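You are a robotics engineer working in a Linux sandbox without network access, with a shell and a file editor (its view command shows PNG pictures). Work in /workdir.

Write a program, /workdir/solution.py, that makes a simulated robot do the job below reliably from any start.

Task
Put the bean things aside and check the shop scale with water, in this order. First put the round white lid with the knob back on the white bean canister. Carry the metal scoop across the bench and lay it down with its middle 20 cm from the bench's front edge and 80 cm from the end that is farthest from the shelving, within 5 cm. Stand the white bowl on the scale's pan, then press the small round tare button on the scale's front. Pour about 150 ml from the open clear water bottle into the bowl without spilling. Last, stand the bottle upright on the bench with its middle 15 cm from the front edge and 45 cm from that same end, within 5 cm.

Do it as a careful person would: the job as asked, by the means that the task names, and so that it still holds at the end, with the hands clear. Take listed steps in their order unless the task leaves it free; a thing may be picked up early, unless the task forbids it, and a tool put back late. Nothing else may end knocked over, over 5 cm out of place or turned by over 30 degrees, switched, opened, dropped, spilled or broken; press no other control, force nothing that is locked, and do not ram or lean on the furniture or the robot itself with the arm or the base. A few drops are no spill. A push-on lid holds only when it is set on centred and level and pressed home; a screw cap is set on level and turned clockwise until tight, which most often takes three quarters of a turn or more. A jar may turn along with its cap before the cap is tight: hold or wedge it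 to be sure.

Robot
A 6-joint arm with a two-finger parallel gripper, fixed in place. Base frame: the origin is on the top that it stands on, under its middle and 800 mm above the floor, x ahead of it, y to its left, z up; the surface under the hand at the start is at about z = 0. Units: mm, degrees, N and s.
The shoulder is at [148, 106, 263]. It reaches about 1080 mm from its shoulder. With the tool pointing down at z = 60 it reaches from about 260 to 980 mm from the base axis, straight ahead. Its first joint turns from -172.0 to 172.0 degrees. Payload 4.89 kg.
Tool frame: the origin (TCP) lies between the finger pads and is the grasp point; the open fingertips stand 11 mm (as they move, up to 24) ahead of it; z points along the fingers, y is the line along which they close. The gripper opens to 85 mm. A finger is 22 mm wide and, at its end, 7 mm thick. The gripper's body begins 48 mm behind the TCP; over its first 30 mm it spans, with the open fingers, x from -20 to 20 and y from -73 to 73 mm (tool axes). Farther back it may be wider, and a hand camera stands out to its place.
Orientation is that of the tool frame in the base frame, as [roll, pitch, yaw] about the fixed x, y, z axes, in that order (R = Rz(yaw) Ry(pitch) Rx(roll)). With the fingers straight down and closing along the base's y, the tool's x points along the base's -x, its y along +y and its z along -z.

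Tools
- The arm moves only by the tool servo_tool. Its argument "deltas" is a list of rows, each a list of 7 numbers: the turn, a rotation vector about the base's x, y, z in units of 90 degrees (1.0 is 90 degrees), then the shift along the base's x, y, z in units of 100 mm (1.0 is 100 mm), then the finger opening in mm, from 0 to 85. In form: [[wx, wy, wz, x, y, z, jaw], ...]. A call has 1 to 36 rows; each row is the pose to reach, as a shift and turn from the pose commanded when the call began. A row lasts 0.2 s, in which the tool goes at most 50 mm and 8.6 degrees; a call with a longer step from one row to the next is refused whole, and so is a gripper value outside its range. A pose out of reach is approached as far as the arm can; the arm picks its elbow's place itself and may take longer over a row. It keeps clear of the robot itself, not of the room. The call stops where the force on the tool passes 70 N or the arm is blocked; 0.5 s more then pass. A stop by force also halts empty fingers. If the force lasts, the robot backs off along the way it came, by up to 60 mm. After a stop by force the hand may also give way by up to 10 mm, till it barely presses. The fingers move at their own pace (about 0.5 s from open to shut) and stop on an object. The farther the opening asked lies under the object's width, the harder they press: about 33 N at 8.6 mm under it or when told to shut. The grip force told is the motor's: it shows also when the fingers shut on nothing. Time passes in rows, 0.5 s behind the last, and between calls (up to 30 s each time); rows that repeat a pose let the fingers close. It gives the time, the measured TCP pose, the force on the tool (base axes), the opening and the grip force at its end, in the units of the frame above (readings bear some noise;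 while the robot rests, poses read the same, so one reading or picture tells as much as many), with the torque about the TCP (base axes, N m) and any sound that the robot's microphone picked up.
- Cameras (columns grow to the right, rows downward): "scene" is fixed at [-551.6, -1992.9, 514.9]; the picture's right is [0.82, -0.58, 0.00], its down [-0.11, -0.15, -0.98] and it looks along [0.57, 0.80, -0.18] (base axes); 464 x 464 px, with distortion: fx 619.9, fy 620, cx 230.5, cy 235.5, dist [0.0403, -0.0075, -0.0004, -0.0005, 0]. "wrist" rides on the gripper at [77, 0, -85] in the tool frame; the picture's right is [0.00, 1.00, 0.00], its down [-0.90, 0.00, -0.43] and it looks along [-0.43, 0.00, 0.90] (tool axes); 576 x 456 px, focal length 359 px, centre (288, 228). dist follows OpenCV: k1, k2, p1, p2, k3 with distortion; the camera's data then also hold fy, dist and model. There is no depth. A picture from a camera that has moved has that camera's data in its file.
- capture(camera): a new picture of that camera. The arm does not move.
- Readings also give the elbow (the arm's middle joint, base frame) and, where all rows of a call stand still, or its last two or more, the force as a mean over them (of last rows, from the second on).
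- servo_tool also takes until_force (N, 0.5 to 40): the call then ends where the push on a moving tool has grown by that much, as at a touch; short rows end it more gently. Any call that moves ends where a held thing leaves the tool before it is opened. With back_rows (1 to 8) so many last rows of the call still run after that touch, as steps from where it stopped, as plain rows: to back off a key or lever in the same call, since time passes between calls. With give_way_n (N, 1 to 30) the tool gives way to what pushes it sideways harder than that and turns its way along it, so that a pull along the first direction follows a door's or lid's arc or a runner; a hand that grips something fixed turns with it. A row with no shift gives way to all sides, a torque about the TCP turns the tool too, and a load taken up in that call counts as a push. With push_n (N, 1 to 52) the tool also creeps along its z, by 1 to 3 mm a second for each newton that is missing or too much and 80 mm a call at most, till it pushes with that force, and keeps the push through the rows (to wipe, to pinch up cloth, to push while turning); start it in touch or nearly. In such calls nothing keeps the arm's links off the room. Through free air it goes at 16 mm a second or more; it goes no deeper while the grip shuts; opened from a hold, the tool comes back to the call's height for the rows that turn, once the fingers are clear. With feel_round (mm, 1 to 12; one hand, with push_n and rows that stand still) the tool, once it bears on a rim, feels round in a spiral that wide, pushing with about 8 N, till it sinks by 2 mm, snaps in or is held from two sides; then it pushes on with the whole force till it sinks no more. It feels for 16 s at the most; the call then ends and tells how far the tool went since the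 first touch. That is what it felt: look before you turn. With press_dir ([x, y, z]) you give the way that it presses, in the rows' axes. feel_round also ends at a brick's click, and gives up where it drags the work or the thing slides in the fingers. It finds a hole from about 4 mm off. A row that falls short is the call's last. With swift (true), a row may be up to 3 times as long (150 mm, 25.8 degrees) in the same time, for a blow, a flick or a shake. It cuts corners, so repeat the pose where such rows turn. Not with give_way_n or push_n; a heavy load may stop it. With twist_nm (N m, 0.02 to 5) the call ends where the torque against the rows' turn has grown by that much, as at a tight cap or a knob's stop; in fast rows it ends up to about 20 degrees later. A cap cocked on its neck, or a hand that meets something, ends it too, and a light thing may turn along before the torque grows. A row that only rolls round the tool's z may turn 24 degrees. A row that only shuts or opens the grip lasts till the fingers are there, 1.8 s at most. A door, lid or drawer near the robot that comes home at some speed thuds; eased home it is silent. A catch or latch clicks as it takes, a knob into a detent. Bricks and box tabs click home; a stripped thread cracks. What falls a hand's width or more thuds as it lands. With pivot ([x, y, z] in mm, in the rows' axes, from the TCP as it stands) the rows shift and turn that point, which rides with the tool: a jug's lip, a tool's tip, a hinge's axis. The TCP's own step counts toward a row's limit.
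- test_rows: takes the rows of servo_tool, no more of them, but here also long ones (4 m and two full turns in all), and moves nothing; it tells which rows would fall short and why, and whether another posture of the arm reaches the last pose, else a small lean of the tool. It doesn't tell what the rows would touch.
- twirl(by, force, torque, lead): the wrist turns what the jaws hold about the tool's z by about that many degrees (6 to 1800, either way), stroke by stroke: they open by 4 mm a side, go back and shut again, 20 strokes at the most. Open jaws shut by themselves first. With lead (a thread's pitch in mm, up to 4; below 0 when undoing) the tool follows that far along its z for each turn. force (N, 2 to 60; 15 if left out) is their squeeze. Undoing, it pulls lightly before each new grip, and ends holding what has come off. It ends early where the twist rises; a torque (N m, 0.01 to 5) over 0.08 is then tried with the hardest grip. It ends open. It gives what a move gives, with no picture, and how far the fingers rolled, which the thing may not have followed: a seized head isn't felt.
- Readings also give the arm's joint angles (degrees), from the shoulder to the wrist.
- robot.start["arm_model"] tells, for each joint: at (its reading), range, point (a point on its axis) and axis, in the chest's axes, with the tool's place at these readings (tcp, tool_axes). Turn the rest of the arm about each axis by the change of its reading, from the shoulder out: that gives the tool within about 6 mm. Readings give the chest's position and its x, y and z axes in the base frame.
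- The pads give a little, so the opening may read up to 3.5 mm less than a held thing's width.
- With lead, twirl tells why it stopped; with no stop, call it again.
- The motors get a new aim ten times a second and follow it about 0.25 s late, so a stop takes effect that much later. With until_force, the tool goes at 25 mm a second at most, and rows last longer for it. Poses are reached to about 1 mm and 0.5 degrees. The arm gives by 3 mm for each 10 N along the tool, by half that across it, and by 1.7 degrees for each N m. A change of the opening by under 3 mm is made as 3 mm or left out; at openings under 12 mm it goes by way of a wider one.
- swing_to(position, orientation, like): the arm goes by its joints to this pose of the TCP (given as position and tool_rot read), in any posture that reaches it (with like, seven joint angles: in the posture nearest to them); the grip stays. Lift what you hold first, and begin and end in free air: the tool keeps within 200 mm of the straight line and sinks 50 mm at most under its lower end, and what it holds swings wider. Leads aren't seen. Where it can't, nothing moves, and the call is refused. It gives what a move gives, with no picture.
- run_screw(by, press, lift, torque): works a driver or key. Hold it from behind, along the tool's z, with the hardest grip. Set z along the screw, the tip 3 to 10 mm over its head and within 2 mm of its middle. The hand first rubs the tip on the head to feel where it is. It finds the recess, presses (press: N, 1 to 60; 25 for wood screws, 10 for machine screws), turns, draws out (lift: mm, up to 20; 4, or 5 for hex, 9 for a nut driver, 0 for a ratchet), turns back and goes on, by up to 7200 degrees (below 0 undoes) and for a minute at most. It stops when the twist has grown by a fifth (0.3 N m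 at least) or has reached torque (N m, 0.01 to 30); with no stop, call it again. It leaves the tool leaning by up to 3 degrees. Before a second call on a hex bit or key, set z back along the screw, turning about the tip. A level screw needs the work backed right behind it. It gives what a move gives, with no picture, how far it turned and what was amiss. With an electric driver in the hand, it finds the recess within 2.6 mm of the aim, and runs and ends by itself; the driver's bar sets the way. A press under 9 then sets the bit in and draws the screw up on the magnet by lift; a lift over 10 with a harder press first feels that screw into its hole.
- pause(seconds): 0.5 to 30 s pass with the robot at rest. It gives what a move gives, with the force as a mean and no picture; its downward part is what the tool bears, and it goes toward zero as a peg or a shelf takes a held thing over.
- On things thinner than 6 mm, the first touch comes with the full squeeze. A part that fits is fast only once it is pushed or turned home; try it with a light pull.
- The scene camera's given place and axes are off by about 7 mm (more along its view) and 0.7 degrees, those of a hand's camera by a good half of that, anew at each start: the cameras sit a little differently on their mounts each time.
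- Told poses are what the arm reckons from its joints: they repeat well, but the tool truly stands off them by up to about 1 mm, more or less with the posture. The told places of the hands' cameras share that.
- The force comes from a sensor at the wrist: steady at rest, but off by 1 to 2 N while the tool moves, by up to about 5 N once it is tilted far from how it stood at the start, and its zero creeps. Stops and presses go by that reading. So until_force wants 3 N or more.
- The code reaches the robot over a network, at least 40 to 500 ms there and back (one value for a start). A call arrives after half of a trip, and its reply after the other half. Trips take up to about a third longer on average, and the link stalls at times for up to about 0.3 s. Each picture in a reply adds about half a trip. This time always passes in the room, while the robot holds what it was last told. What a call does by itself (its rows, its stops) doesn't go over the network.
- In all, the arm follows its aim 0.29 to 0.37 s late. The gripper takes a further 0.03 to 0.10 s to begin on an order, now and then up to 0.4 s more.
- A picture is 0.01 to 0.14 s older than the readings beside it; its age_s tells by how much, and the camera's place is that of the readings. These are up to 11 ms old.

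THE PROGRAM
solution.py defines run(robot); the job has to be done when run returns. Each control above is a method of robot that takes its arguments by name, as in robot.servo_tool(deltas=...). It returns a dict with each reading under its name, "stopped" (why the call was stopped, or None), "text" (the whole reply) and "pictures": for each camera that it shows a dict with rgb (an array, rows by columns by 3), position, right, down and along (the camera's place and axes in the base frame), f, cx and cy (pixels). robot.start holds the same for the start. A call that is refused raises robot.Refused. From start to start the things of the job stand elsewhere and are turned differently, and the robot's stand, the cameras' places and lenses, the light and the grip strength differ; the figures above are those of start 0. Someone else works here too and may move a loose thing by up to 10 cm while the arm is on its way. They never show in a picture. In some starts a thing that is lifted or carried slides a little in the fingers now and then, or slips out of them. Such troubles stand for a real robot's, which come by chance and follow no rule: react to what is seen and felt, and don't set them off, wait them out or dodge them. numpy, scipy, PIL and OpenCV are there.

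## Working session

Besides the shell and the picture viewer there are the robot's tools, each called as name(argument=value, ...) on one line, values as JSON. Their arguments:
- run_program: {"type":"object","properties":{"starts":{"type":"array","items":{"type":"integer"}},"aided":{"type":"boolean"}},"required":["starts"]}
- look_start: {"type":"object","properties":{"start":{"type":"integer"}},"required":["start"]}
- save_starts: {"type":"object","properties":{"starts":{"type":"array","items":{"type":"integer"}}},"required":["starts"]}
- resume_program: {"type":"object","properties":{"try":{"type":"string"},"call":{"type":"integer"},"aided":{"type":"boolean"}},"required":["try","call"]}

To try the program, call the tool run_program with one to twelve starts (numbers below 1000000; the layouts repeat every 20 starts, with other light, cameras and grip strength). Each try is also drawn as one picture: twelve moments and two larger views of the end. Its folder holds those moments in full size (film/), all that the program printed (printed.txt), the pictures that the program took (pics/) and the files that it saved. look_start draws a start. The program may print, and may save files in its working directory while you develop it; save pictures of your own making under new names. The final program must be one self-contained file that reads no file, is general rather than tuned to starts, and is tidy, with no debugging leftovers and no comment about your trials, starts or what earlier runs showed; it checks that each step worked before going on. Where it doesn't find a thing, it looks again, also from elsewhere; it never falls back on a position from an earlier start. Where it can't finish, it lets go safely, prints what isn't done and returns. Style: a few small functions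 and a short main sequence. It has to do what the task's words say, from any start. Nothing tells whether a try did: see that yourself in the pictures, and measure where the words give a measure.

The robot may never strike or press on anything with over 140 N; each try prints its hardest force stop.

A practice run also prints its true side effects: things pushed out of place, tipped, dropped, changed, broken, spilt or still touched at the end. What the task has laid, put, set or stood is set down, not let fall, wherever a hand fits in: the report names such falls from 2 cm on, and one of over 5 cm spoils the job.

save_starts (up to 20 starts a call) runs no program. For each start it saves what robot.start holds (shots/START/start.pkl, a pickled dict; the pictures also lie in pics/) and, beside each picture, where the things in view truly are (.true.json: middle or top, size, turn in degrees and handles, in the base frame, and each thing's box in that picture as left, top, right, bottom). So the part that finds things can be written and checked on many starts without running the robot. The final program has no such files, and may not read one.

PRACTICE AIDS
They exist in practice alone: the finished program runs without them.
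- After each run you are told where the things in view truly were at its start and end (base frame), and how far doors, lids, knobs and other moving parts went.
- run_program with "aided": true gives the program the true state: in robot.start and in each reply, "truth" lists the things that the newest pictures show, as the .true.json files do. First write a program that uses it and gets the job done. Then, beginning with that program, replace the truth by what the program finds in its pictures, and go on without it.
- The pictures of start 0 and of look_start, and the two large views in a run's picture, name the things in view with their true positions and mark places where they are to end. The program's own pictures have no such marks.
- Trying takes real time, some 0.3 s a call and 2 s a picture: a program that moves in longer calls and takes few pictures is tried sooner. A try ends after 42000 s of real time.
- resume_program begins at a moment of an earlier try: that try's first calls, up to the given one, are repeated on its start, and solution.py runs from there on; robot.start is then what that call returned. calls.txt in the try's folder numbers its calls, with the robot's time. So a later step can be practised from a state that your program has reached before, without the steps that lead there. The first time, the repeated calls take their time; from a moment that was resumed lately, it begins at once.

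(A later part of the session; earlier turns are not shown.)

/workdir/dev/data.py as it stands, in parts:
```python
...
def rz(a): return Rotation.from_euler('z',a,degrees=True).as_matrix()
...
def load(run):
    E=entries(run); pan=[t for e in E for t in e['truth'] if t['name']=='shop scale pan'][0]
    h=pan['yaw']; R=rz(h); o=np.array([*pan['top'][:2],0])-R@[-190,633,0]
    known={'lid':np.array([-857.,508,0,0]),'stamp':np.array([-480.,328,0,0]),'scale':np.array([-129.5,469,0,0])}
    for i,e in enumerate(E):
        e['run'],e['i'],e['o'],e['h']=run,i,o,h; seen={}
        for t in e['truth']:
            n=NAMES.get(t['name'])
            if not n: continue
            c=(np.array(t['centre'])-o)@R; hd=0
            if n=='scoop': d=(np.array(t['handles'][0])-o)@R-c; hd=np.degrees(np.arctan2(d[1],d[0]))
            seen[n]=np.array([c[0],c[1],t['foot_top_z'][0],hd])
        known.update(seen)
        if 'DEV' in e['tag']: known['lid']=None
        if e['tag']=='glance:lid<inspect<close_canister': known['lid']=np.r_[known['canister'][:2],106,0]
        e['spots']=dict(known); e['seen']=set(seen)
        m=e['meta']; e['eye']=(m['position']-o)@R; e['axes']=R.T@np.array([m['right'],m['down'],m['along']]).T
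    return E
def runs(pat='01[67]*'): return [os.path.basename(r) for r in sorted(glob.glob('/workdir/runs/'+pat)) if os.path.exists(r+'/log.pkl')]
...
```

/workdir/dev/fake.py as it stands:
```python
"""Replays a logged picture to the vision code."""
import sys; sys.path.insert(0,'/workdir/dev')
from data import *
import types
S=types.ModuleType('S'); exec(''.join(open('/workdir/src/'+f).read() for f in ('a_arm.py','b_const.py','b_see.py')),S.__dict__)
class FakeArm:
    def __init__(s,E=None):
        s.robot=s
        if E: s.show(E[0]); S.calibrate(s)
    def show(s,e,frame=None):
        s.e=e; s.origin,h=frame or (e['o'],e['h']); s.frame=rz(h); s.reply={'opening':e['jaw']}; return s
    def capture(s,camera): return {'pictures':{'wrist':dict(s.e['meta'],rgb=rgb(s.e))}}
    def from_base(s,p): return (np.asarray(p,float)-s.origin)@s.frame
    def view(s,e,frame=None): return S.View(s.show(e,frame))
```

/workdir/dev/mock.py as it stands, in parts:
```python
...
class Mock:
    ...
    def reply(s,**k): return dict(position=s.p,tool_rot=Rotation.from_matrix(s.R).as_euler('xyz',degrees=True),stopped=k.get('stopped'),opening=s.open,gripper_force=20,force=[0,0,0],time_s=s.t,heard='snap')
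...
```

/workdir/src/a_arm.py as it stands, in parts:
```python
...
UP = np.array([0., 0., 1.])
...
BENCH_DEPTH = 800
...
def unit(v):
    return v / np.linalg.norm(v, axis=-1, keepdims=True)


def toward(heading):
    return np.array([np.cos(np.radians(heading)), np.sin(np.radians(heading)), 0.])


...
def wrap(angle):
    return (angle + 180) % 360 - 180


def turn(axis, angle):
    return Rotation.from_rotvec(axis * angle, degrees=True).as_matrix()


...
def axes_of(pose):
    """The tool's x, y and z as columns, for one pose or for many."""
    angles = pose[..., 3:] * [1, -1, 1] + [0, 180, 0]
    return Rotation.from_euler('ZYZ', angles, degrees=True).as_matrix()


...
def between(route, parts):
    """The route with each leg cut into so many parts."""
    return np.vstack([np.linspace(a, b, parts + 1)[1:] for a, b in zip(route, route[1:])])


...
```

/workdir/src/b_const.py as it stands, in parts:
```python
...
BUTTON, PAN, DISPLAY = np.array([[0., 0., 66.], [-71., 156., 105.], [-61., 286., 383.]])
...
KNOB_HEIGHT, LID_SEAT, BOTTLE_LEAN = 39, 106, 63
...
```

View /tmp/a.png

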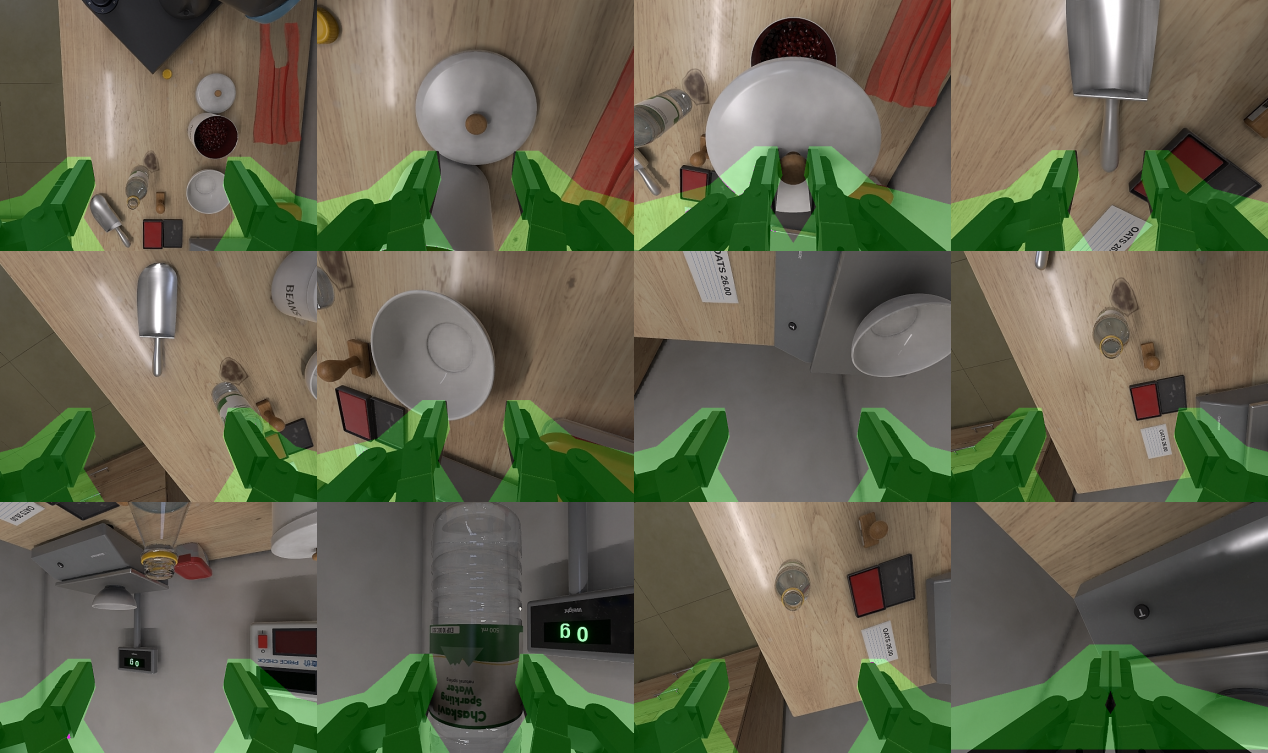

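```bash
cd /workdir && cat > src/b_see.py <<'E'

# ---------------------------------------------------------------- seeing

# In pixels, for the left finger when open: the outline of its tip, and all that it may hide.
FINGERTIP = np.array([(118, 316), (133, 290), (156, 290), (164, 330), (138, 395), (90, 395)])
FINGER = np.array([(-150, 430), (40, 355), (122, 280), (163, 280), (172, 332), (150, 390), (170, 470), (-150, 490)])
FINGERTIP_DEPTH = 115


def ramp(value, none, full):
    return np.clip((value - none) / (full - none), 0, 1)


def wood_colour(rgb):
    pixels = np.float32(rgb).reshape(-1, 3)
    tan = pixels[:, 1] * (pixels[:, 1] - pixels[:, 2])
    return np.median(pixels[tan > np.percentile(tan, 80)], axis=0)


def camera_seat(light, focal, centre):
    """How far the camera sits off its told place, judged by where the open fingertips show."""
    shape = cv2.fillPoly(np.zeros(light.shape, np.float32), [FINGERTIP], 1)
    outline = (cv2.GaussianBlur(shape, (0, 0), 2) - cv2.GaussianBlur(shape, (0, 0), 1))[280:385, 122:175]
    (left_u, left_v), (right_u, right_v) = (
        np.subtract(cv2.minMaxLoc(cv2.matchTemplate(side[250:415, 92:205], outline, cv2.TM_CCORR))[3], 30)
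        for side in (light, cv2.flip(light, 1)))
    nearer = (left_u + right_u) / (150 - centre[0])
    shift = [right_u - left_u, nearer * (290 - centre[1]) - left_v - right_v, nearer * focal]
    return np.array(shift) / 2 * FINGERTIP_DEPTH / focal


class View:
    """A new picture from the hand's camera.

    Its colours are warmth, pinkness and lightness, as logarithms relative to the bench's wood.
    """

    def __init__(self, arm):
        picture = arm.robot.capture(camera='wrist')['pictures']['wrist']
        self.rgb, self.focal, self.centre = np.float32(picture['rgb']), picture['f'], (picture['cx'], picture['cy'])
        if len(arm.woods) < 3:
            arm.woods.append(wood_colour(self.rgb))
        logs = np.log((cv2.GaussianBlur(self.rgb, (0, 0), .8) + 6) / (np.median(arm.woods, axis=0) + 6))
        self.colours = np.float32(logs @ np.array([(1, 0, -1), (1, -2, 1), (1 / 3, 1 / 3, 1 / 3)]).T)
        shut = 85 - arm.reply['opening']
        if shut < 1:
            arm.seats.append(camera_seat(np.minimum(self.colours[..., 2], -.6), self.focal, self.centre))
        seat = np.median(arm.seats or [(0, 0, 0)], axis=0)
        self.axes = arm.frame.T @ np.array([picture['right'], picture['down'], picture['along']]).T
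        self.eye = arm.from_base(picture['position']) + self.axes @ seat
        for side in (1, -1):
            finger = (FINGER + [1.6 * shut, -.3 * shut] - self.centre) * [side, 1] + self.centre
            cv2.fillPoly(self.colours, [np.int32(finger - seat[:2] * self.focal / FINGERTIP_DEPTH)], (np.nan,) * 3)

    def sample(self, points, picture=None):
        """The three layers of the colours (or of a picture) at a table of points; nan where hidden."""
        seen = np.float32(points - self.eye) @ np.float32(self.axes)
        pixels = seen[..., :2] * (self.focal / np.maximum(seen[..., 2:], 1)) + self.centre
        values = cv2.remap(self.colours if picture is None else picture, np.float32(pixels), None,
                           cv2.INTER_LINEAR, borderValue=(np.nan,) * 3)
        return np.moveaxis(values, -1, 0)
E
python3 - <<'E'
s=open('/workdir/dev/fake.py').read()
s=s.replace("""        if E: s.show(E[0]); S.calibrate(s)""","""        s.woods,s.seats=[],[]
        for e in (E or [])[:5]: s.view(e)""")
open('/workdir/dev/fake.py','w').write(s)
E
python3 - <<'E'
import sys; sys.path.insert(0,'dev')
from fake import *
# edge strength of the scoop's outline over (y,z) at stations along x, plus radial profiles of the round things
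xs=[-100,-85,-60,-30,0,15,45,75,95]; ys=np.arange(0,50,.5); zs=np.arange(45,-1,-.5)
acc=np.zeros((len(xs),len(zs),len(ys))); n=acc*0; ends=np.zeros((len(zs),480)); ne=ends*0
prof={k:[] for k in ('canister','bowl','lid','knob','bottle','bowlpan','button')}
rs=np.arange(0,90,.5)
for r in runs():
    E=load(r); a=FakeArm(E)
    for e in E[3:]:
        t=e['tag']; s=e['spots']
        if 'scoop' in e['seen'] and ('scoop' in t or 'survey' in t):
            v=a.view(e); R=rz(s['scoop'][3]); f=lambda P:v.sample(P@R.T+s['scoop'][:3])
            for i,x in enumerate(xs):
                for side in (1,-1):
                    P=np.stack(np.broadcast_arrays(x,side*ys[None],zs[:,None]),-1)
                    g=np.clip(f(P+[0,side*1.5,0])[0]-f(P-[0,side*1.5,0])[0],-.3,.3); acc[i]+=np.nan_to_num(g); n[i]+=np.isfinite(g)
            P=np.stack(np.broadcast_arrays(np.arange(-120,120,.5)[None],0,zs[:,None]),-1); g=np.abs(f(P+[1.5,0,0])[0]-f(P-[1.5,0,0])[0]); ends+=np.nan_to_num(g); ne+=np.isfinite(g)
        for k,name,z,tag in (('canister','canister',120,'glance:canister<insp'),('bowl','bowl',68,'glance:bowl<inspect<take'),('bowlpan','bowl',68,'glance:bowl<inspect<carry'),('lid','lid',15,'glance:lid<inspect<take'),('knob','lid',41,'glance:lid<take'),('bottle','bottle',196,'glance:bottle<inspect'),('button','scale',66,'glance:scale<inspect')):
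            if t.startswith(tag):
                v=a.view(e); an=np.arange(48)*np.pi/24; P=np.stack(np.broadcast_arrays(rs[:,None]*np.cos(an),rs[:,None]*np.sin(an),z),-1)+s[name][:3]
                prof[k].append(np.nanmean(v.sample(P),2))
M=np.hstack([np.pad(m,((0,0),(0,2)),constant_values=1) for m in acc/n]); M=np.vstack([M,np.pad(ends/ne,((0,0),(0,M.shape[1]-480)))])
cv2.imwrite('/tmp/a.png',cv2.resize(np.uint8(np.clip(M*900,0,255)),None,fx=1.5,fy=1.5))
for x,m in zip(xs,acc/n): i,j=np.unravel_index(m.argmax(),m.shape); print(x,'y',ys[j],'z',zs[i],round(m.max(),2))
np.set_printoptions(precision=2,suppress=True,linewidth=200)
for k,lo,hi,st in (('canister',57,67,2),('bowl',68,80,2),('bowlpan',68,80,2),('lid',61,71,2),('knob',7,16,2),('bottle',9,20,2),('button',1,11,2)):
    p=np.nanmean(prof[k],0); sl=slice(2*lo,2*hi,st); print(k,rs[sl]); print('  w',p[0,sl]); print('  l',p[2,sl]); 
    if k=='bottle': print('  p',p[1,sl])
E
```

```text
-100 y 30.0 z 14.0 0.05
-85 y 38.5 z 25.0 0.07
-60 y 38.0 z 32.5 0.08
-30 y 38.0 z 33.0 0.09
0 y 36.5 z 32.0 0.08
15 y 35.0 z 32.5 0.09
45 y 6.5 z 20.5 0.09
75 y 8.5 z 24.5 0.09
95 y 9.5 z 24.0 0.09
canister [57. 58. 59. 60. 61. 62. 63. 64. 65. 66.]
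  w [ 0.42  0.32  0.21  0.1   0.01 -0.06 -0.08 -0.07 -0.04 -0.02]
  l [-1.9  -1.71 -1.45 -1.17 -0.89 -0.58 -0.33 -0.25 -0.26 -0.27]
bowl [68. 69. 70. 71. 72. 73. 74. 75. 76. 77. 78. 79.]
  w [-0.27 -0.27 -0.26 -0.25 -0.23 -0.19 -0.14 -0.08 -0.03  0.01  0.03  0.03]
  l [-0.09 -0.07 -0.03 -0.01 -0.02 -0.07 -0.13 -0.22 -0.31 -0.36 -0.37 -0.37]
bowlpan [68. 69. 70. 71. 72. 73. 74. 75. 76. 77. 78. 79.]
  w [-0.26 -0.26 -0.26 -0.26 -0.26 -0.26 -0.27 -0.27 -0.27 -0.27 -0.27 -0.27]
  l [-0.19 -0.16 -0.15 -0.16 -0.19 -0.22 -0.27 -0.36 -0.45 -0.52 -0.55 -0.56]
lid [61. 62. 63. 64. 65. 66. 67. 68. 69. 70.]
  w [-0.26 -0.24 -0.21 -0.17 -0.13 -0.09 -0.04 -0.01  0.    0.01]
  l [-0.05 -0.1  -0.16 -0.22 -0.29 -0.35 -0.39 -0.4  -0.38 -0.34]
knob [ 7.  8.  9. 10. 11. 12. 13. 14. 15.]
  w [ 0.23  0.14  0.06  0.   -0.05 -0.11 -0.16 -0.21 -0.26]
  l [-0.57 -0.5  -0.46 -0.43 -0.4  -0.38 -0.35 -0.31 -0.25]
bottle [ 9. 10. 11. 12. 13. 14. 15. 16. 17. 18. 19.]
  w [-0.14 -0.08 -0.02  0.02  0.07  0.13  0.17  0.14  0.06 -0.01 -0.05]
  l [-0.38 -0.37 -0.36 -0.34 -0.3  -0.28 -0.26 -0.23 -0.21 -0.2  -0.18]
  p [ 0.01  0.01 -0.   -0.02 -0.05 -0.09 -0.12 -0.1  -0.05 -0.01  0.  ]
button [ 1.  2.  3.  4.  5.  6.  7.  8.  9. 10.]
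  w [-0.31 -0.31 -0.31 -0.32 -0.32 -0.32 -0.31 -0.31 -0.32 -0.32]
  l [-0.71 -0.64 -0.61 -0.67 -0.75 -0.81 -0.83 -0.82 -0.77 -0.69]
```

View /tmp/a.png

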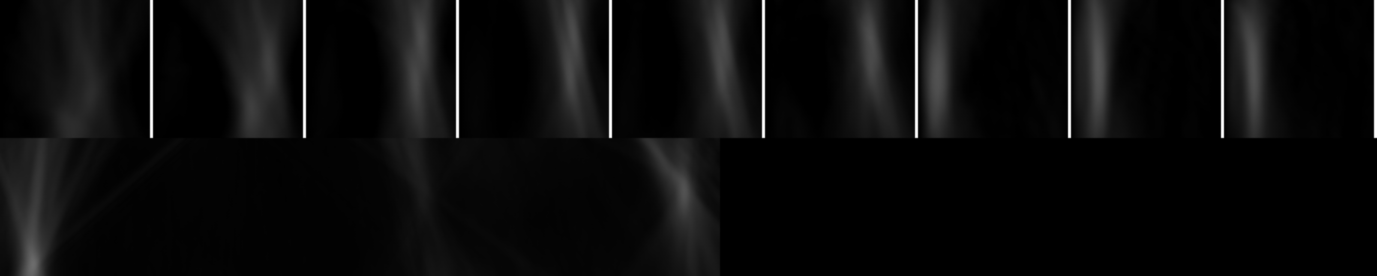

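```bash
cd /workdir && cat >> src/b_see.py <<'E'


def pale(warm, pink, light):
    return ramp(warm, -.08, -.2) * ramp(light, -1.3, -.9)


def tan(warm, pink, light):
    return ramp(warm, .05, .2) * ramp(abs(pink), .3, .15) * ramp(light, -1.4, -1)


def beany(warm, pink, light):
    return ramp(light, -.9, -1.3) * ramp(pink, .1, .3)


def wooden(warm, pink, light):
    return (ramp(pink + warm / 4, -.07, -.03) * ramp(warm + np.maximum(light, 0), -.18, -.1)
            * ramp(warm, .2, .13) * ramp(light, -.9, -.6))


def anything(*colour):
    return colour[0] * 0 + 1


def differs(inner, outer):
    return np.tanh(np.linalg.norm((inner - outer).T * (7, 3, 4), axis=-1).T)


def lighter(inner, outer):
    return np.tanh(2 * (inner[2] - outer[2]))


def darker(inner, outer):
    return -lighter(inner, outer)


def paler(inner, outer):
    return np.tanh(7 * (outer[0] - inner[0]))


def warmer(inner, outer):
    return -paler(inner, outer)


def yellower(inner, outer):
    return np.tanh(4 * np.clip(inner[0] - outer[0], -1, 3 * np.maximum(outer[1] - inner[1], 0)))


def ring(radius, z, count=12, x=0, y=0):
    """Points round a level circle, with their outward normals."""
    normals = np.array([toward(angle) for angle in np.arange(count) * 360 / count])
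    return np.hstack([normals * radius + (x, y, z), normals])


def mirrored(*corners):
    """Points along an outline that is given for y > 0 and runs along x, with their outward normals."""
    points = between(np.array(corners, float), 3)
    half = np.hstack([points, unit(np.cross(UP, np.gradient(points, axis=0)))])
    return np.vstack([half, half * (1, -1, 1, 1, -1, 1)])


def inwards(points):
    return points * (1, 1, 1, -1, -1, -1)


# How a thing looks: the search's step, the heights it may stand at, its patches and its edges.
# A patch or an edge is (test, points, the least mean that will do).
LOOKS = {
    'canister': (6, (0,), [(beany, np.vstack([ring(50, 120), ring(25, 120, 5)]), .7)],
                 [(darker, ring(60, 120, 48), .4)]),
    'lid': (4, (0, LID_SEAT), [(pale, ring(52, 20), .7), (tan, ring(4, 42, 5), .4)],
            [(differs, ring(65.5, 15, 48), .3), (warmer, ring(10.5, 41, 24), .3)]),
    'bowl': (5, (0, PAN[2]), [(pale, ring(60, 68), .7), (pale, np.vstack([ring(r, 68, r) for r in (8, 24, 40)]), .9)],
             [(differs, ring(75, 68, 64), .4)]),
    'scoop': (6, (0,), [(pale, np.vstack([ring(18, 20, 4, x) for x in (-70, -10)]), .6)],
              [(paler, mirrored((-110, 0, 2), (-102, 25, 12), (-85, 36, 25), (-60, 38, 32), (-30, 38, 33),
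                                (0, 36.5, 33), (18, 35, 33)), .25),
               (paler, mirrored((30, 6.5, 24), (55, 7, 24), (75, 8.5, 24), (98, 9.5, 24), (108, 1, 26)), .25)]),
    'bottle': (2, (0,), [], [(yellower, ring(14.8, 196, 8), .1), (yellower, ring(14.8, 196, 32), .2)]),
    'stamp': (4, (0,), [(tan, ring(8, 62, 8), .8)], [(warmer, ring(15, 62, 24), .15)]),
    'scale': (3, (0,), [(pale, np.vstack([ring(18, 66, 4), ring(60, 66, 3, -70, 90)]), .8)],
              [(darker, ring(9.5, 66, 16) @ np.kron(np.eye(2), turn(np.eye(3)[0], 30).T) + (0, 33, 8.8, 0, 0, 0), .3)]),
}


def rate(view, name, spots, reach):
    """How well the thing fits at each spot: 0 where it does not, else up to 1."""
    _, _, patches, edges = LOOKS[name]
    scores = np.ones(len(spots))
    for number, (test, points, least) in enumerate(patches + edges):
        for heading in np.unique(spots[scores > 0, 3]):
            for rows in np.array_split(np.flatnonzero((scores > 0) & (spots[:, 3] == heading)), len(spots) // 30000 + 1):
                if not len(rows):
                    continue
                places = spots[rows, None, :3] + points[:, :3] @ turn(UP, heading).T
                across = reach * points[:, 3:] @ turn(UP, heading).T
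                if number < len(patches):
                    values = test(*view.sample(places))
                elif test is yellower:
                    middle = view.sample(places)
                    values = np.minimum(test(middle, view.sample(places + 2 * across)), test(middle, view.sample(places - 2 * across)))
                else:
                    values = test(view.sample(places - across), view.sample(places + across))
                shown = np.isfinite(values).sum(axis=1)
                mean = np.nansum(values, axis=1) / (.8 * shown + .2 * len(points))
                scores[rows] *= mean * (mean > least * (1 if reach > 1.6 or number < len(patches) else 0)) * (shown > .3 * len(points))
    return scores


def grid(*axes):
    return np.stack(np.meshgrid(*axes), axis=-1).reshape(-1, len(axes)).astype(float)


def find(view, name, near=None):
    """The spot where a thing shows, on the whole bench or near a spot, and a score: 0 if it does not."""
    step, feet, _, _ = LOOKS[name]
    turns = name == 'scoop'
    if near is None:
        spots = grid(np.arange(-1300, 0, step), np.arange(0, BENCH_DEPTH, step), feet, np.arange(0, 1 + 359 * turns, 10))
    else:
        span = np.arange(-120, 121, step)
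        spots = grid(span, span, [0], np.arange(0, 1 + 359 * turns, 10)) + np.r_[near[:3], 0]
    scores = rate(view, name, spots, step * .6 + .6)
    best, score = spots[scores.argmax()], scores.max()
    for fine in (step / 3, .5) if score else ():
        span = np.arange(-4, 5) * fine
        spots = best + grid(span, span, [0], span if turns else [0])
        best = spots[rate(view, name, spots, 1.5).argmax()]
    return best, score
E
cat > dev/t_see.py <<'E'
import sys,time; sys.path.insert(0,'/workdir/dev')
from fake import *
import collections
np.set_printoptions(precision=1,suppress=True,linewidth=200)
names=sys.argv[1].split(','); pat=sys.argv[2] if len(sys.argv)>2 else '01[67]*'
TOP=dict(canister=120,lid=30,bowl=68,scoop=20,bottle=196,stamp=60,scale=66)
R=collections.defaultdict(list); bad=[]; miss=[]; T=collections.defaultdict(list)
for r in runs(pat):
    E=load(r); a=FakeArm(E)
    for e in E[3:]:
        t=e['tag']
        for n in names:
            sv=t.startswith('survey') 
            if not (sv or t.startswith('glance:'+n)) or 'DEV' in t and n!='canister': continue
            true=e['spots'].get(n); closed=e['spots']['lid'] is not None and e['spots']['lid'][2]>50
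            if n=='canister' and closed: true=None
            v=a.view(e); t0=time.time(); spot,score=S.find(v,n,None if sv or true is None else true+[7.3,-5.1,0,0]); T[n].append(time.time()-t0)
            vis=true is not None and np.isfinite(v.sample((true[:3]+S.ring(10 if n in('bottle','stamp','scale') else 45,TOP[n])[:,:3])[None])).all()
            kind='survey' if sv else 'DEV' if 'DEV' in t else 'inspect' if 'inspect' in t else 'near'
            if score>0 and (true is None or np.linalg.norm((spot-true)[:3])>15 or abs(S.wrap(spot[3]-true[3]))>12): bad.append((n,r,e['i'],kind,spot,round(score,2),true,vis))
            elif score>0: d=spot-true; d[3]=S.wrap(d[3]); R[n,kind].append((*d[[0,1,3]],score))
            elif vis or not sv: miss.append((n,r[-3:],e['i'],kind))
for k,v in sorted(R.items()):
    v=np.array(v); print(k,len(v),'mean',v[:,:3].mean(0),'sd',v[:,:3].std(0),'max',abs(v[:,:3]).max(0),'score %.2f %.2f'%(v[:,3].min(),np.median(v[:,3])))
print({k:round(np.max(v),1) for k,v in T.items()})
print('MISS',len(miss),miss[:24]); print('BAD',len(bad))
for b in bad[:14]: print(*b)
E
python3 dev/t_see.py canister,lid,bowl,stamp,scale & python3 dev/t_see.py bottle,scoop > /tmp/o2; wait; cat /tmp/o2
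```

```text
('bowl', 'inspect') 33 mean [-2.1 -0.1  0. ] sd [1.1 1.2 0. ] max [3.7 2.7 0. ] score 0.80 0.96
('bowl', 'near') 13 mean [-1.7 -0.6  0. ] sd [1.  1.8 0. ] max [3.2 3.9 0. ] score 0.87 0.92
('bowl', 'survey') 63 mean [-2.3 -1.8  0. ] sd [3.1 1.9 0. ] max [8.4 5.  0. ] score 0.65 0.95
('canister', 'inspect') 9 mean [-2.   0.1  0. ] sd [1.5 1.1 0. ] max [3.7 1.6 0. ] score 0.92 0.99
('canister', 'survey') 10 mean [-2.5 -0.9  0. ] sd [1.9 2.4 0. ] max [5.1 6.1 0. ] score 0.81 0.96
('lid', 'inspect') 18 mean [-1.9  0.2  0. ] sd [1.3 1.1 0. ] max [3.9 1.9 0. ] score 0.90 0.94
('lid', 'near') 9 mean [-3.3  0.2  0. ] sd [1.1 0.7 0. ] max [4.7 1.6 0. ] score 0.87 0.93
('lid', 'survey') 48 mean [-2.3 -0.8  0. ] sd [2.2 1.7 0. ] max [6. 4. 0.] score 0.55 0.84
('scale', 'inspect') 22 mean [-3.5  1.   0. ] sd [1.5 1.2 0. ] max [5.7 3.4 0. ] score 0.62 0.78
('scale', 'near') 8 mean [-2.9 -4.2  0. ] sd [0.8 1.2 0. ] max [3.7 5.6 0. ] score 0.61 0.67
('scale', 'survey') 36 mean [-5.1 -1.2  0. ] sd [3.4 1.4 0. ] max [13.5  4.   0. ] score 0.27 0.62
('stamp', 'survey') 30 mean [-2.6  0.4  0. ] sd [3.9 1.5 0. ] max [14.7  3.2  0. ] score 0.63 0.77
{'canister': np.float64(0.1), 'lid': np.float64(0.1), 'bowl': np.float64(0.1), 'stamp': np.float64(0.0), 'scale': np.float64(0.1)}
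MISS 13 [('canister', '101', 8, 'DEV'), ('canister', '101', 9, 'DEV'), ('canister', '108', 8, 'DEV'), ('canister', '108', 9, 'DEV'), ('canister', '110', 8, 'DEV'), ('canister', '110', 9, 'DEV'), ('canister', '201', 8, 'DEV'), ('scale', '201', 23, 'near'), ('canister', '202', 8, 'DEV'), ('canister', '203', 8, 'DEV'), ('canister', '204', 8, 'DEV'), ('canister', '207', 8, 'DEV'), ('canister', '214', 8, 'DEV')]
BAD 90
stamp 016_start101 11 survey [-716.8  509.3    0.     0. ] 0.86 [-480.  328.    0.    0.] True
stamp 016_start101 12 survey [-501.3  325.8    0.     0. ] 0.65 [-480.  328.    0.    0.] True
stamp 016_start101 16 survey [-716.8  508.8    0.     0. ] 0.87 [-480.  328.    0.    0.] True
stamp 016_start101 17 survey [-501.8  325.8    0.     0. ] 0.66 [-480.  328.    0.    0.] True
bowl 016_start101 26 survey [-725.  495.    0.    0.] 0.68 [-201.3  624.5  105.     0. ] False
bowl 016_start101 27 survey [-335.   551.2  105.     0. ] 0.43 [-201.3  624.5  105.     0. ] False
stamp 016_start101 27 survey [-500.8  324.3    0.     0. ] 0.65 [-480.  328.    0.    0.] True
bowl 016_start101 31 survey [-724.5  495.5    0.     0. ] 0.69 [-201.3  624.5  105.     0. ] False
bowl 016_start101 32 survey [-334.5  553.8  105.     0. ] 0.41 [-201.3  624.5  105.     0. ] False
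stamp 016_start101 32 survey [-500.8  325.3    0.     0. ] 0.64 [-480.  328.    0.    0.] True
bowl 016_start101 36 survey [-725.   494.5    0.     0. ] 0.7 [-201.3  624.5  105.     0. ] False
bowl 016_start101 37 survey [-335.   553.3  105.     0. ] 0.43 [-201.3  624.5  105.     0. ] False
stamp 016_start108 4 survey [-499.2  324.8    0.     0. ] 0.69 [-480.  328.    0.    0.] True
stamp 016_start108 11 survey [-660.   498.7    0.     0. ] 0.88 [-480.  328.    0.    0.] True
('bottle', 'inspect') 19 mean [-1.3  0.9  0. ] sd [0.9 0.8 0. ] max [2.5 2.2 0. ] score 0.18 0.30
('bottle', 'near') 11 mean [ 0.2 -0.4  0. ] sd [3.5 4.7 0. ] max [7.4 9.1 0. ] score 0.03 0.16
('bottle', 'survey') 70 mean [-1.5  0.5  0. ] sd [2.2 1.4 0. ] max [5.3 2.9 0. ] score 0.07 0.27
('scoop', 'inspect') 20 mean [-0.1  1.5 -1.3] sd [1.2 1.8 1.2] max [3.3 4.4 4.5] score 0.27 0.53
('scoop', 'near') 11 mean [ 0.9 -0.6 -1. ] sd [3.1 3.1 0.8] max [8.8 9.1 2.7] score 0.27 0.47
('scoop', 'survey') 53 mean [-2.4  1.1 -1.1] sd [2.4 2.6 1.2] max [8.5 8.  3. ] score 0.31 0.44
{'bottle': np.float64(0.5), 'scoop': np.float64(1.6)}
MISS 0 []
BAD 35
scoop 016_start101 3 survey [-404.  363.    0.  189.] 0.21 [-194.9  128.8    0.    16.5] False
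scoop 016_start101 11 survey [-321.5  443.     0.   267. ] 0.2 [-194.9  128.8    0.    16.5] False
scoop 016_start101 17 survey [-311.  538.    0.   91.] 0.22 [-800.9  200.3    0.  -110.4] False
scoop 016_start101 27 survey [-311.   548.5    0.    90.5] 0.22 [-800.9  200.3    0.  -110.4] False
scoop 016_start101 32 survey [-312.   541.5    0.    90.5] 0.18 [-800.9  200.3    0.  -110.4] False
scoop 016_start101 37 survey [-310.5  541.     0.    91. ] 0.22 [-800.9  200.3    0.  -110.4] False
scoop 016_start108 15 survey [-320.   439.5    0.   267. ] 0.19 [-313.   113.   -11.   -58.3] False
scoop 016_start108 19 survey [-319.5  440.     0.   266.5] 0.2 [-307.    96.     0.   -55.6] False
scoop 016_start108 25 survey [-310.5  439.5    0.   267. ] 0.16 [-803.   196.     0.   -24.6] False
scoop 016_start108 35 survey [-237.   458.5    0.   189.5] 0.17 [-803.   196.     0.   -24.6] False
scoop 016_start110 3 survey [-403.   365.5    0.   188. ] 0.22 [-205.6  155.     0.   -91.2] False
scoop 016_start110 11 survey [-401.5  365.     0.   188. ] 0.16 [-205.6  155.     0.   -91.2] False
scoop 016_start110 17 survey [-240.   325.5    0.   170.5] 0.18 [-804.5  192.5    0.   -20.8] False
scoop 016_start110 27 survey [-239.   325.5    0.   170.5] 0.17 [-804.5  192.5    0.   -20.8] False
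```

```bash
cd /workdir && cat > /tmp/cal.py <<'E'
import sys; sys.path.insert(0,'/workdir/dev')
from fake import *
from scipy.optimize import least_squares
np.set_printoptions(precision=1,suppress=True,linewidth=200)
TOP=dict(canister=120,bowl=68,bottle=196,lid=38); D=[]
for r in runs(sys.argv[1] if len(sys.argv)>1 else '01[67]*'):
    E=load(r); a=FakeArm(E); obs=[]
    for e in E[3:]:
        for n in TOP:
            if n not in e['seen'] and not (n=='lid' and e['i']<8) or not(e['tag'].startswith(('survey','glance:'+n))) or 'DEV' in e['tag'] or e['tag'].startswith('glance:bottle<take') or n=='canister' and e['i']>7: continue
            v=a.view(e); spot,score=S.find(v,n,e['spots'][n]); 
            if score>0 and np.linalg.norm(spot-e['spots'][n])<12:
                q=(spot[:3]+[0,0,TOP[n]]-v.eye)@v.axes; obs.append((q[:2]/q[2],(e['spots'][n][:3]+[0,0,TOP[n]]-e['eye'])@e['axes']))
    U=np.array([o[0] for o in obs]); Q=np.array([o[1] for o in obs])
    def res(p):
        q=(Q-p[:3])@Rotation.from_rotvec(p[3:],degrees=True).as_matrix(); return np.r_[((q[:,:2]/q[:,2:]-U)*q[:,2:]).ravel(),p[3:]*2]
    f=least_squares(res,np.zeros(6)); seat=np.median(a.seats,0); eq=f.x[:3]+np.cross(np.radians(f.x[3:]),[0,20,115])
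    print(r,len(obs),'fit',f.x[:3],np.round(f.x[3:]*10),'rms %.1f'%f.fun.std(),'tips',seat,'diff',eq-seat); D.append(eq-seat)
print(np.mean(D,0),np.std(D,0))
E
python3 /tmp/cal.py
```

```text
016_start101 32 fit [-2.2  2.4  6.9] [-1.  1. -3.] rms 0.4 tips [-1.  -0.3  8.3] diff [-0.9  2.9 -1.5]
016_start108 27 fit [ 0.5 -1.2 -0. ] [ 1.  1. -3.] rms 0.3 tips [ 1.4 -4.1  2.9] diff [-0.5  2.7 -2.9]
016_start110 21 fit [-2.7  2.3  4.8] [ 1. -1. -3.] rms 0.4 tips [-1.4 -0.2  6.9] diff [-1.4  2.4 -2. ]
017_start201 25 fit [-1.4  1.  -7. ] [-1.  0.  1.] rms 0.6 tips [ 0.2 -0.7 -3.3] diff [-1.5  1.9 -3.7]
017_start202 27 fit [-1.1 -1.8 -0.2] [-1.  1.  3.] rms 0.5 tips [-0.6 -4.2  1.7] diff [-0.3  2.6 -2. ]
017_start203 28 fit [ 1.  -2.4 -5.5] [-1.  3. -0.] rms 0.6 tips [ 1.9 -3.8 -2.5] diff [-0.2  1.6 -3.1]
017_start204 31 fit [ 2.  -0.  -3.3] [-1.  3.  5.] rms 0.4 tips [ 3.2 -2.1 -0.8] diff [-0.8  2.2 -2.4]
017_start207 30 fit [-4.2  3.4  3.8] [ 4.  5. -2.] rms 0.5 tips [-1.3  1.7  3.7] diff [-1.8  0.8  0.2]
017_start214 25 fit [-2.6 -0.4 -9.5] [-1.  0. -2.] rms 0.8 tips [-0.5 -1.7 -5.4] diff [-2.   1.6 -4.1]
[-1.1  2.1 -2.4] [0.6 0.6 1.2]
```

```bash
cd /workdir && python3 - <<'E'
s=open('src/b_see.py').read()
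a=s.index("def camera_seat"); b=s.index("class View")
s=s[:a]+'''def camera_seat(light, focal, centre):
    """How far the camera sits off its told place, judged by where the open fingertips show."""
    shape = cv2.fillPoly(np.zeros(light.shape, np.float32), [FINGERTIP], 1)
    outline = (cv2.GaussianBlur(shape, (0, 0), 2) - cv2.GaussianBlur(shape, (0, 0), 1))[288:393, 119:172]
    (left_u, left_v), (right_u, right_v) = (
        np.subtract(cv2.minMaxLoc(cv2.matchTemplate(side[258:423, 89:202], outline, cv2.TM_CCORR))[3], (middle, 30))
        for side, middle in ((light, 27), (cv2.flip(light, 1), 33)))
    nearer = (left_u + right_u) / (150 - centre[0])
    shift = [right_u - left_u, nearer * (298 - centre[1]) - left_v - right_v, nearer * focal]
    return np.array(shift) / 2 * FINGERTIP_DEPTH / focal


'''+s[b:]
s=s.replace("[(118, 316), (133, 290), (156, 290), (164, 330), (138, 395), (90, 395)]","[(115, 324), (130, 298), (153, 298), (161, 338), (135, 403), (87, 403)]")
s=s.replace("[(-150, 430), (40, 355), (122, 280), (163, 280), (172, 332), (150, 390), (170, 470), (-150, 490)]","[(-150, 440), (35, 360), (117, 288), (162, 288), (171, 340), (150, 398), (170, 490), (-150, 490)]")
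a=s.index("            cv2.fillPoly(self.colours")
s=s[:a]+'''            self.hide(finger - seat[:2] * self.focal / FINGERTIP_DEPTH)

    def hide(self, polygon):
        cv2.fillPoly(self.colours, [np.int32(polygon)], (np.nan,) * 3)

    def pixels(self, points):
        seen = np.float32(points - self.eye) @ np.float32(self.axes)
        return np.float32(seen[..., :2] * (self.focal / np.maximum(seen[..., 2:], 1)) + self.centre)

    def sample(self, points):
        """The three colours at a table of points; nan where they are hidden."""
        parts = [cv2.remap(self.colours, self.pixels(points[first:first + 20000]), None, cv2.INTER_LINEAR,
                           borderValue=(np.nan,) * 3) for first in range(0, len(points), 20000)]
        return np.moveaxis(np.vstack(parts), -1, 0)


# Tests of a patch take its colours and give 0 to 1.

def pale(warm, pink, light):
    return ramp(warm, -.08, -.2) * ramp(light, -1.3, -.9)


def tan(warm, pink, light):
    return ramp(warm, .05, .2) * ramp(abs(pink), .3, .15) * ramp(light, -1.4, -1)


def untanned(*colours):
    return 1 - tan(*colours)


def beany(warm, pink, light):
    return ramp(light, -.9, -1.3) * ramp(pink, .1, .3)


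def wooden(warm, pink, light):
    return (ramp(pink + warm / 4, -.07, -.03) * ramp(warm + np.maximum(light, 0), -.18, -.1)
            * ramp(warm, .2, .13) * ramp(light, -.9, -.6))


# Tests of an edge take a function that gives the colours so many steps outside the edge.

def differs(across):
    return np.tanh(np.linalg.norm((across(-1) - across(1)).T * (7, 3, 4), axis=-1).T)


def darker(across):
    return np.tanh(2 * (across(1) - across(-1))[2])


def warmer(across):
    return np.tanh(7 * (across(-1) - across(1))[0])


def paler(across):
    return -warmer(across)


def yellow_line(across):
    warm, pink, _ = across(0) - np.array([across(-2), across(2)]).swapaxes(0, 1).swapaxes(0, 1).transpose(0, 1, 2, 3).mean(0)
    return np.tanh(4 * np.clip(warm, -1, 3 * np.maximum(-pink, 0)))


def ring(radius, z, count=12, x=0, y=0):
    """Points round a level circle, with their outward normals."""
    normals = np.array([toward(angle) for angle in np.arange(count) * 360 / count])
    return np.hstack([normals * radius + (x, y, z), normals])


def disc(z, *radii):
    return np.vstack([ring(radius, z, radius // 2 + 2) for radius in radii])


def mirrored(*corners):
    """Points along an outline that is given for y > 0 and runs along x, with their outward normals."""
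    points = between(np.array(corners, float), 3)
    half = np.hstack([points, unit(np.cross(UP, np.gradient(points, axis=0)))])
    return np.vstack([half, half * (1, -1, 1, 1, -1, 1)])


SCOOP_BODY = np.vstack([
    mirrored((-110, 0, 2), (-102, 25, 12), (-85, 36, 25), (-60, 38, 32), (-30, 38, 33), (0, 36.5, 33), (16, 35, 33)),
    mirrored((21, 34, 33), (21, 23, 33), (21, 12, 33))])
SCOOP_HANDLE = mirrored((30, 6.5, 24), (55, 7, 24), (75, 8.5, 24), (98, 9.5, 24), (108, 1, 26))
BUTTON_RIM = ring(9.5, 0, 16) @ np.kron(np.eye(2), turn(toward(0), -30)) + np.r_[BUTTON, 0, 0, 0]

# How a thing looks: the step of the search, the heights it may stand at, its patches and its edges.
# A patch or an edge is (test, points, the least mean that will do).
LOOKS = {
    'canister': (6, (0,), [(beany, disc(120, 25, 50), .6)], [(darker, ring(60, 120, 64), .5)]),
    'lid': (4, (0, LID_SEAT), [(pale, ring(52, 20), .7), (tan, ring(4, 42, 5), .4)],
            [(differs, ring(65.5, 15, 48), .45), (warmer, ring(10.5, 41, 24), .4)]),
    'bowl': (5, (0, PAN[2]), [(pale, ring(60, 68), .6), (untanned, disc(68, 4, 13, 22, 31, 40, 49), .98)],
             [(differs, ring(75, 68, 64), .55)]),
    'scoop': (6, (0,), [(pale, np.vstack([ring(18, 20, 4, x) for x in (-70, -10)]), .6),
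                        (pale, np.vstack([ring(0, 24, 1, x) for x in (45, 60, 75, 90)]), .4)],
              [(paler, SCOOP_BODY, .4), (paler, SCOOP_HANDLE, .3)]),
    'bottle': (2, (0,), [], [(yellow_line, ring(14.8, 196, 8), .1), (yellow_line, ring(14.8, 196, 32), .2)]),
    'stamp': (3, (0,), [(tan, disc(40, 6, 14, 22), .55), (wooden, ring(45, 10), .5)], []),
    'scale': (3, (0,), [(pale, ring(18, 66, 6), .7), (pale, ring(50, 66, 4, -60, 40), .7)], [(darker, BUTTON_RIM, .3)]),
}


def rate(view, name, spots, reach, strict=True):
    """How well a thing fits at spots of one heading, from 0 to 1. Edges are felt within the reach."""
    _, _, patches, edges = LOOKS[name]
    scores, axes = np.ones(len(spots)), turn(UP, spots[0, 3]).T
    for number, (test, points, least) in enumerate(patches + edges):
        if not scores.any():
            break
        places, step = spots[scores > 0, None, :3] + points[:, :3] @ axes, reach * points[:, 3:] @ axes
        values = test(*view.sample(places)) if number < len(patches) else test(lambda by: view.sample(places + by * step))
        shown = np.isfinite(values).mean(axis=1)
        mean = np.nansum(values, axis=1) / len(points) / np.maximum(shown, .3)
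        scores[scores > 0] *= mean * (mean > least * strict) * (.8 + .2 * shown)
    return scores


def best_fit(view, name, spot, xs, ys, zs, turns, *settings):
    """The best of a grid of spots round a given one, and its score."""
    grid = spot + np.stack(np.meshgrid(turns, xs, ys, zs, indexing='ij'), axis=-1)[..., [1, 2, 3, 0]]
    scores = np.array([rate(view, name, spots.reshape(-1, 4), *settings) for spots in grid])
    return grid.reshape(-1, 4)[scores.argmax()], scores.max()


def find(view, name, near=None):
    """The spot where a thing shows, anywhere on the bench or near a spot, and a score: 0 if it does not."""
    step, feet, _, _ = LOOKS[name]
    turns = name == 'scoop'
    if near is None:
        near, span = np.zeros(4), (np.arange(-1300, 0, step), np.arange(0, BENCH_DEPTH, step), feet)
    else:
        span = np.arange(-120, 121, step), np.arange(-120, 121, step), [0]
    spot, score = best_fit(view, name, near, *span, np.arange(0, 360, 10) if turns else [0], .6 * step + .6)
    for fine in (np.arange(-4, 5) * step / 3, np.arange(-4, 5) / 2) if score else ():
        spot, _ = best_fit(view, name, spot, fine, fine, [0], fine if turns else [0], 1.5, False)
    return spot, score
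'''
s=s.replace("""    warm, pink, _ = across(0) - np.array([across(-2), across(2)]).swapaxes(0, 1).swapaxes(0, 1).transpose(0, 1, 2, 3).mean(0)
    return np.tanh(4 * np.clip(warm, -1, 3 * np.maximum(-pink, 0)))""","""    warm, pink, _ = across(0)[:, None] - np.stack([across(-2), across(2)], axis=1)
    return np.tanh(4 * np.clip(warm, -1, 3 * np.maximum(-pink, 0))).min(axis=0)""")
open('src/b_see.py','w').write(s)
s=open('dev/t_see.py').read()
s=s.replace("v=a.view(e); t0","v=a.view(e)\n            if 'DEV' in t: v.hide(v.pixels(e['pose'][:3]+S.ring(72,-36,24)[:,:3]+12*S.axes_of(e['pose'])[:,2]*[1,1,0]))\n            t0")
s=s.replace("print({k:round(np.max(v),1)","print({k:round(float(np.max(v)),1)")
open('dev/t_see.py','w').write(s)
E
python3 dev/t_see.py canister,lid,bowl,stamp,scale & python3 dev/t_see.py bottle,scoop > /tmp/o2; wait; cat /tmp/o2
```

```text
('bowl', 'inspect') 33 mean [-0.1 -0.7  0. ] sd [1.  1.2 0. ] max [2.8 2.3 0. ] score 0.77 0.90
('bowl', 'near') 13 mean [-0.3 -0.6  0. ] sd [0.9 1.3 0. ] max [1.8 2.8 0. ] score 0.86 0.92
('bowl', 'survey') 65 mean [-0.2 -1.8  0. ] sd [2.5 2.1 0. ] max [7.2 6.8 0. ] score 0.77 0.94
('canister', 'DEV') 10 mean [-1.8 -0.8  0. ] sd [1.3 1.5 0. ] max [3.7 3.6 0. ] score 0.47 0.68
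('canister', 'inspect') 9 mean [-0.1 -0.4  0. ] sd [1.1 1.1 0. ] max [2.3 1.6 0. ] score 0.95 0.97
('canister', 'survey') 11 mean [-0.2 -1.4  0. ] sd [1.6 2.4 0. ] max [2.6 6.6 0. ] score 0.52 0.97
('lid', 'inspect') 18 mean [-0.2 -0.1  0. ] sd [1.3 1.2 0. ] max [2.8 2.1 0. ] score 0.91 0.98
('lid', 'near') 9 mean [-0.4 -0.2  0. ] sd [0.7 0.7 0. ] max [1.5 1.1 0. ] score 0.90 0.96
('lid', 'survey') 48 mean [-0.3 -0.9  0. ] sd [2.  1.7 0. ] max [5.2 4.5 0. ] score 0.60 0.87
('scale', 'inspect') 22 mean [-1.8  0.2  0. ] sd [1.4 1.2 0. ] max [3.7 2.4 0. ] score 0.73 0.83
('scale', 'near') 8 mean [-1.3 -1.9  0. ] sd [0.9 1.2 0. ] max [2.7 3.1 0. ] score 0.30 0.55
('scale', 'survey') 41 mean [-1.6 -0.9  0. ] sd [3.2 1.6 0. ] max [5.5 4.  0. ] score 0.37 0.50
('stamp', 'survey') 88 mean [-0.6 -1.7  0. ] sd [6.6 2.3 0. ] max [12.5  7.   0. ] score 0.72 0.78
{'canister': 0.1, 'lid': 0.1, 'bowl': 0.2, 'stamp': 0.3, 'scale': 0.1}
MISS 2 [('canister', '101', 8, 'DEV'), ('canister', '201', 8, 'DEV')]
BAD 50
bowl 016_start101 26 survey [-1113.8   689.5     0.      0. ] 0.48 [-201.3  624.5  105.     0. ] False
bowl 016_start101 27 survey [-332.2  552.8  105.     0. ] 0.47 [-201.3  624.5  105.     0. ] False
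bowl 016_start101 31 survey [-1113.3   688.3     0.      0. ] 0.49 [-201.3  624.5  105.     0. ] False
bowl 016_start101 32 survey [-329.   553.2  105.     0. ] 0.47 [-201.3  624.5  105.     0. ] False
bowl 016_start101 36 survey [-1113.3   691.2     0.      0. ] 0.49 [-201.3  624.5  105.     0. ] False
bowl 016_start101 37 survey [-332.2  555.   105.     0. ] 0.47 [-201.3  624.5  105.     0. ] False
scale 016_start108 3 survey [-507.5  771.     0.     0. ] 0.18 [-129.5  469.     0.     0. ] False
scale 016_start108 15 survey [-1088.5   569.      0.      0. ] 0.15 [-129.5  469.     0.     0. ] False
bowl 016_start108 34 survey [-311.2  496.7    0.     0. ] 0.41 [-202.  626.  105.    0.] False
scale 016_start108 34 survey [-507.5  772.5    0.     0. ] 0.16 [-129.5  469.     0.     0. ] False
bowl 016_start108 35 survey [-149.   680.7    0.     0. ] 0.59 [-202.  626.  105.    0.] False
bowl 016_start110 26 survey [-378.3  479.   105.     0. ] 0.47 [-202.   625.2  105.     0. ] False
bowl 016_start110 27 survey [-154.3  683.8    0.     0. ] 0.59 [-202.   625.2  105.     0. ] False
scale 017_start201 23 near [-96.2 560.9   0.    0. ] 0.2 [-129.5  469.     0.     0. ] True
('bottle', 'inspect') 19 mean [ 0.  -0.5  0. ] sd [0.9 0.9 0. ] max [2.  1.8 0. ] score 0.20 0.33
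('bottle', 'near') 11 mean [-0.1 -0.6  0. ] sd [5.2 6.  0. ] max [10.  10.9  0. ] score 0.03 0.15
('bottle', 'survey') 73 mean [ 0.3 -1.1  0. ] sd [2.2 1.7 0. ] max [7.3 4.3 0. ] score 0.07 0.26
('scoop', 'inspect') 20 mean [ 0.9 -0.1 -1.5] sd [1.9 1.6 1.2] max [4.8 2.6 4.5] score 0.44 0.73
('scoop', 'near') 11 mean [ 0.8 -0.  -1.3] sd [1.4 1.5 0.6] max [4.3 2.6 2.5] score 0.50 0.64
('scoop', 'survey') 54 mean [-0.1 -0.6 -1. ] sd [2.3 2.2 1.4] max [6.  5.  3.1] score 0.30 0.43
{'bottle': 0.7, 'scoop': 0.9}
MISS 0 []
BAD 32
scoop 016_start101 3 survey [-809.   494.     0.   320.5] 0.18 [-194.9  128.8    0.    16.5] False
scoop 016_start101 11 survey [-1071.5   772.5     0.    269. ] 0.18 [-194.9  128.8    0.    16.5] False
scoop 016_start101 17 survey [-308.5  530.     0.    91. ] 0.14 [-800.9  200.3    0.  -110.4] False
scoop 016_start101 27 survey [-309.   528.5    0.    90.5] 0.14 [-800.9  200.3    0.  -110.4] False
scoop 016_start101 32 survey [-309.  529.    0.   91.] 0.15 [-800.9  200.3    0.  -110.4] False
scoop 016_start101 37 survey [-308.  530.    0.   91.] 0.15 [-800.9  200.3    0.  -110.4] False
scoop 016_start108 15 survey [-316.   445.5    0.   267.5] 0.15 [-313.   113.   -11.   -58.3] False
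scoop 016_start108 19 survey [-315.5  445.     0.   267. ] 0.15 [-307.    96.     0.   -55.6] False
scoop 016_start108 25 survey [-308.5  443.5    0.   267.5] 0.15 [-803.   196.     0.   -24.6] False
scoop 016_start108 35 survey [-308.5  443.5    0.   267. ] 0.14 [-803.   196.     0.   -24.6] False
scoop 016_start110 17 survey [-306.5  448.     0.   267.5] 0.11 [-804.5  192.5    0.   -20.8] False
scoop 016_start110 27 survey [-299.5  444.     0.   261.5] 0.09 [-804.5  192.5    0.   -20.8] False
scoop 017_start201 3 survey [-809.  495.    0.  322.] 0.19 [-194.9  128.8    0.    16.5] False
scoop 017_start201 10 survey [-1089.5   800.5     0.    290. ] 0.1 [-194.9  128.8    0.    16.5] False
```

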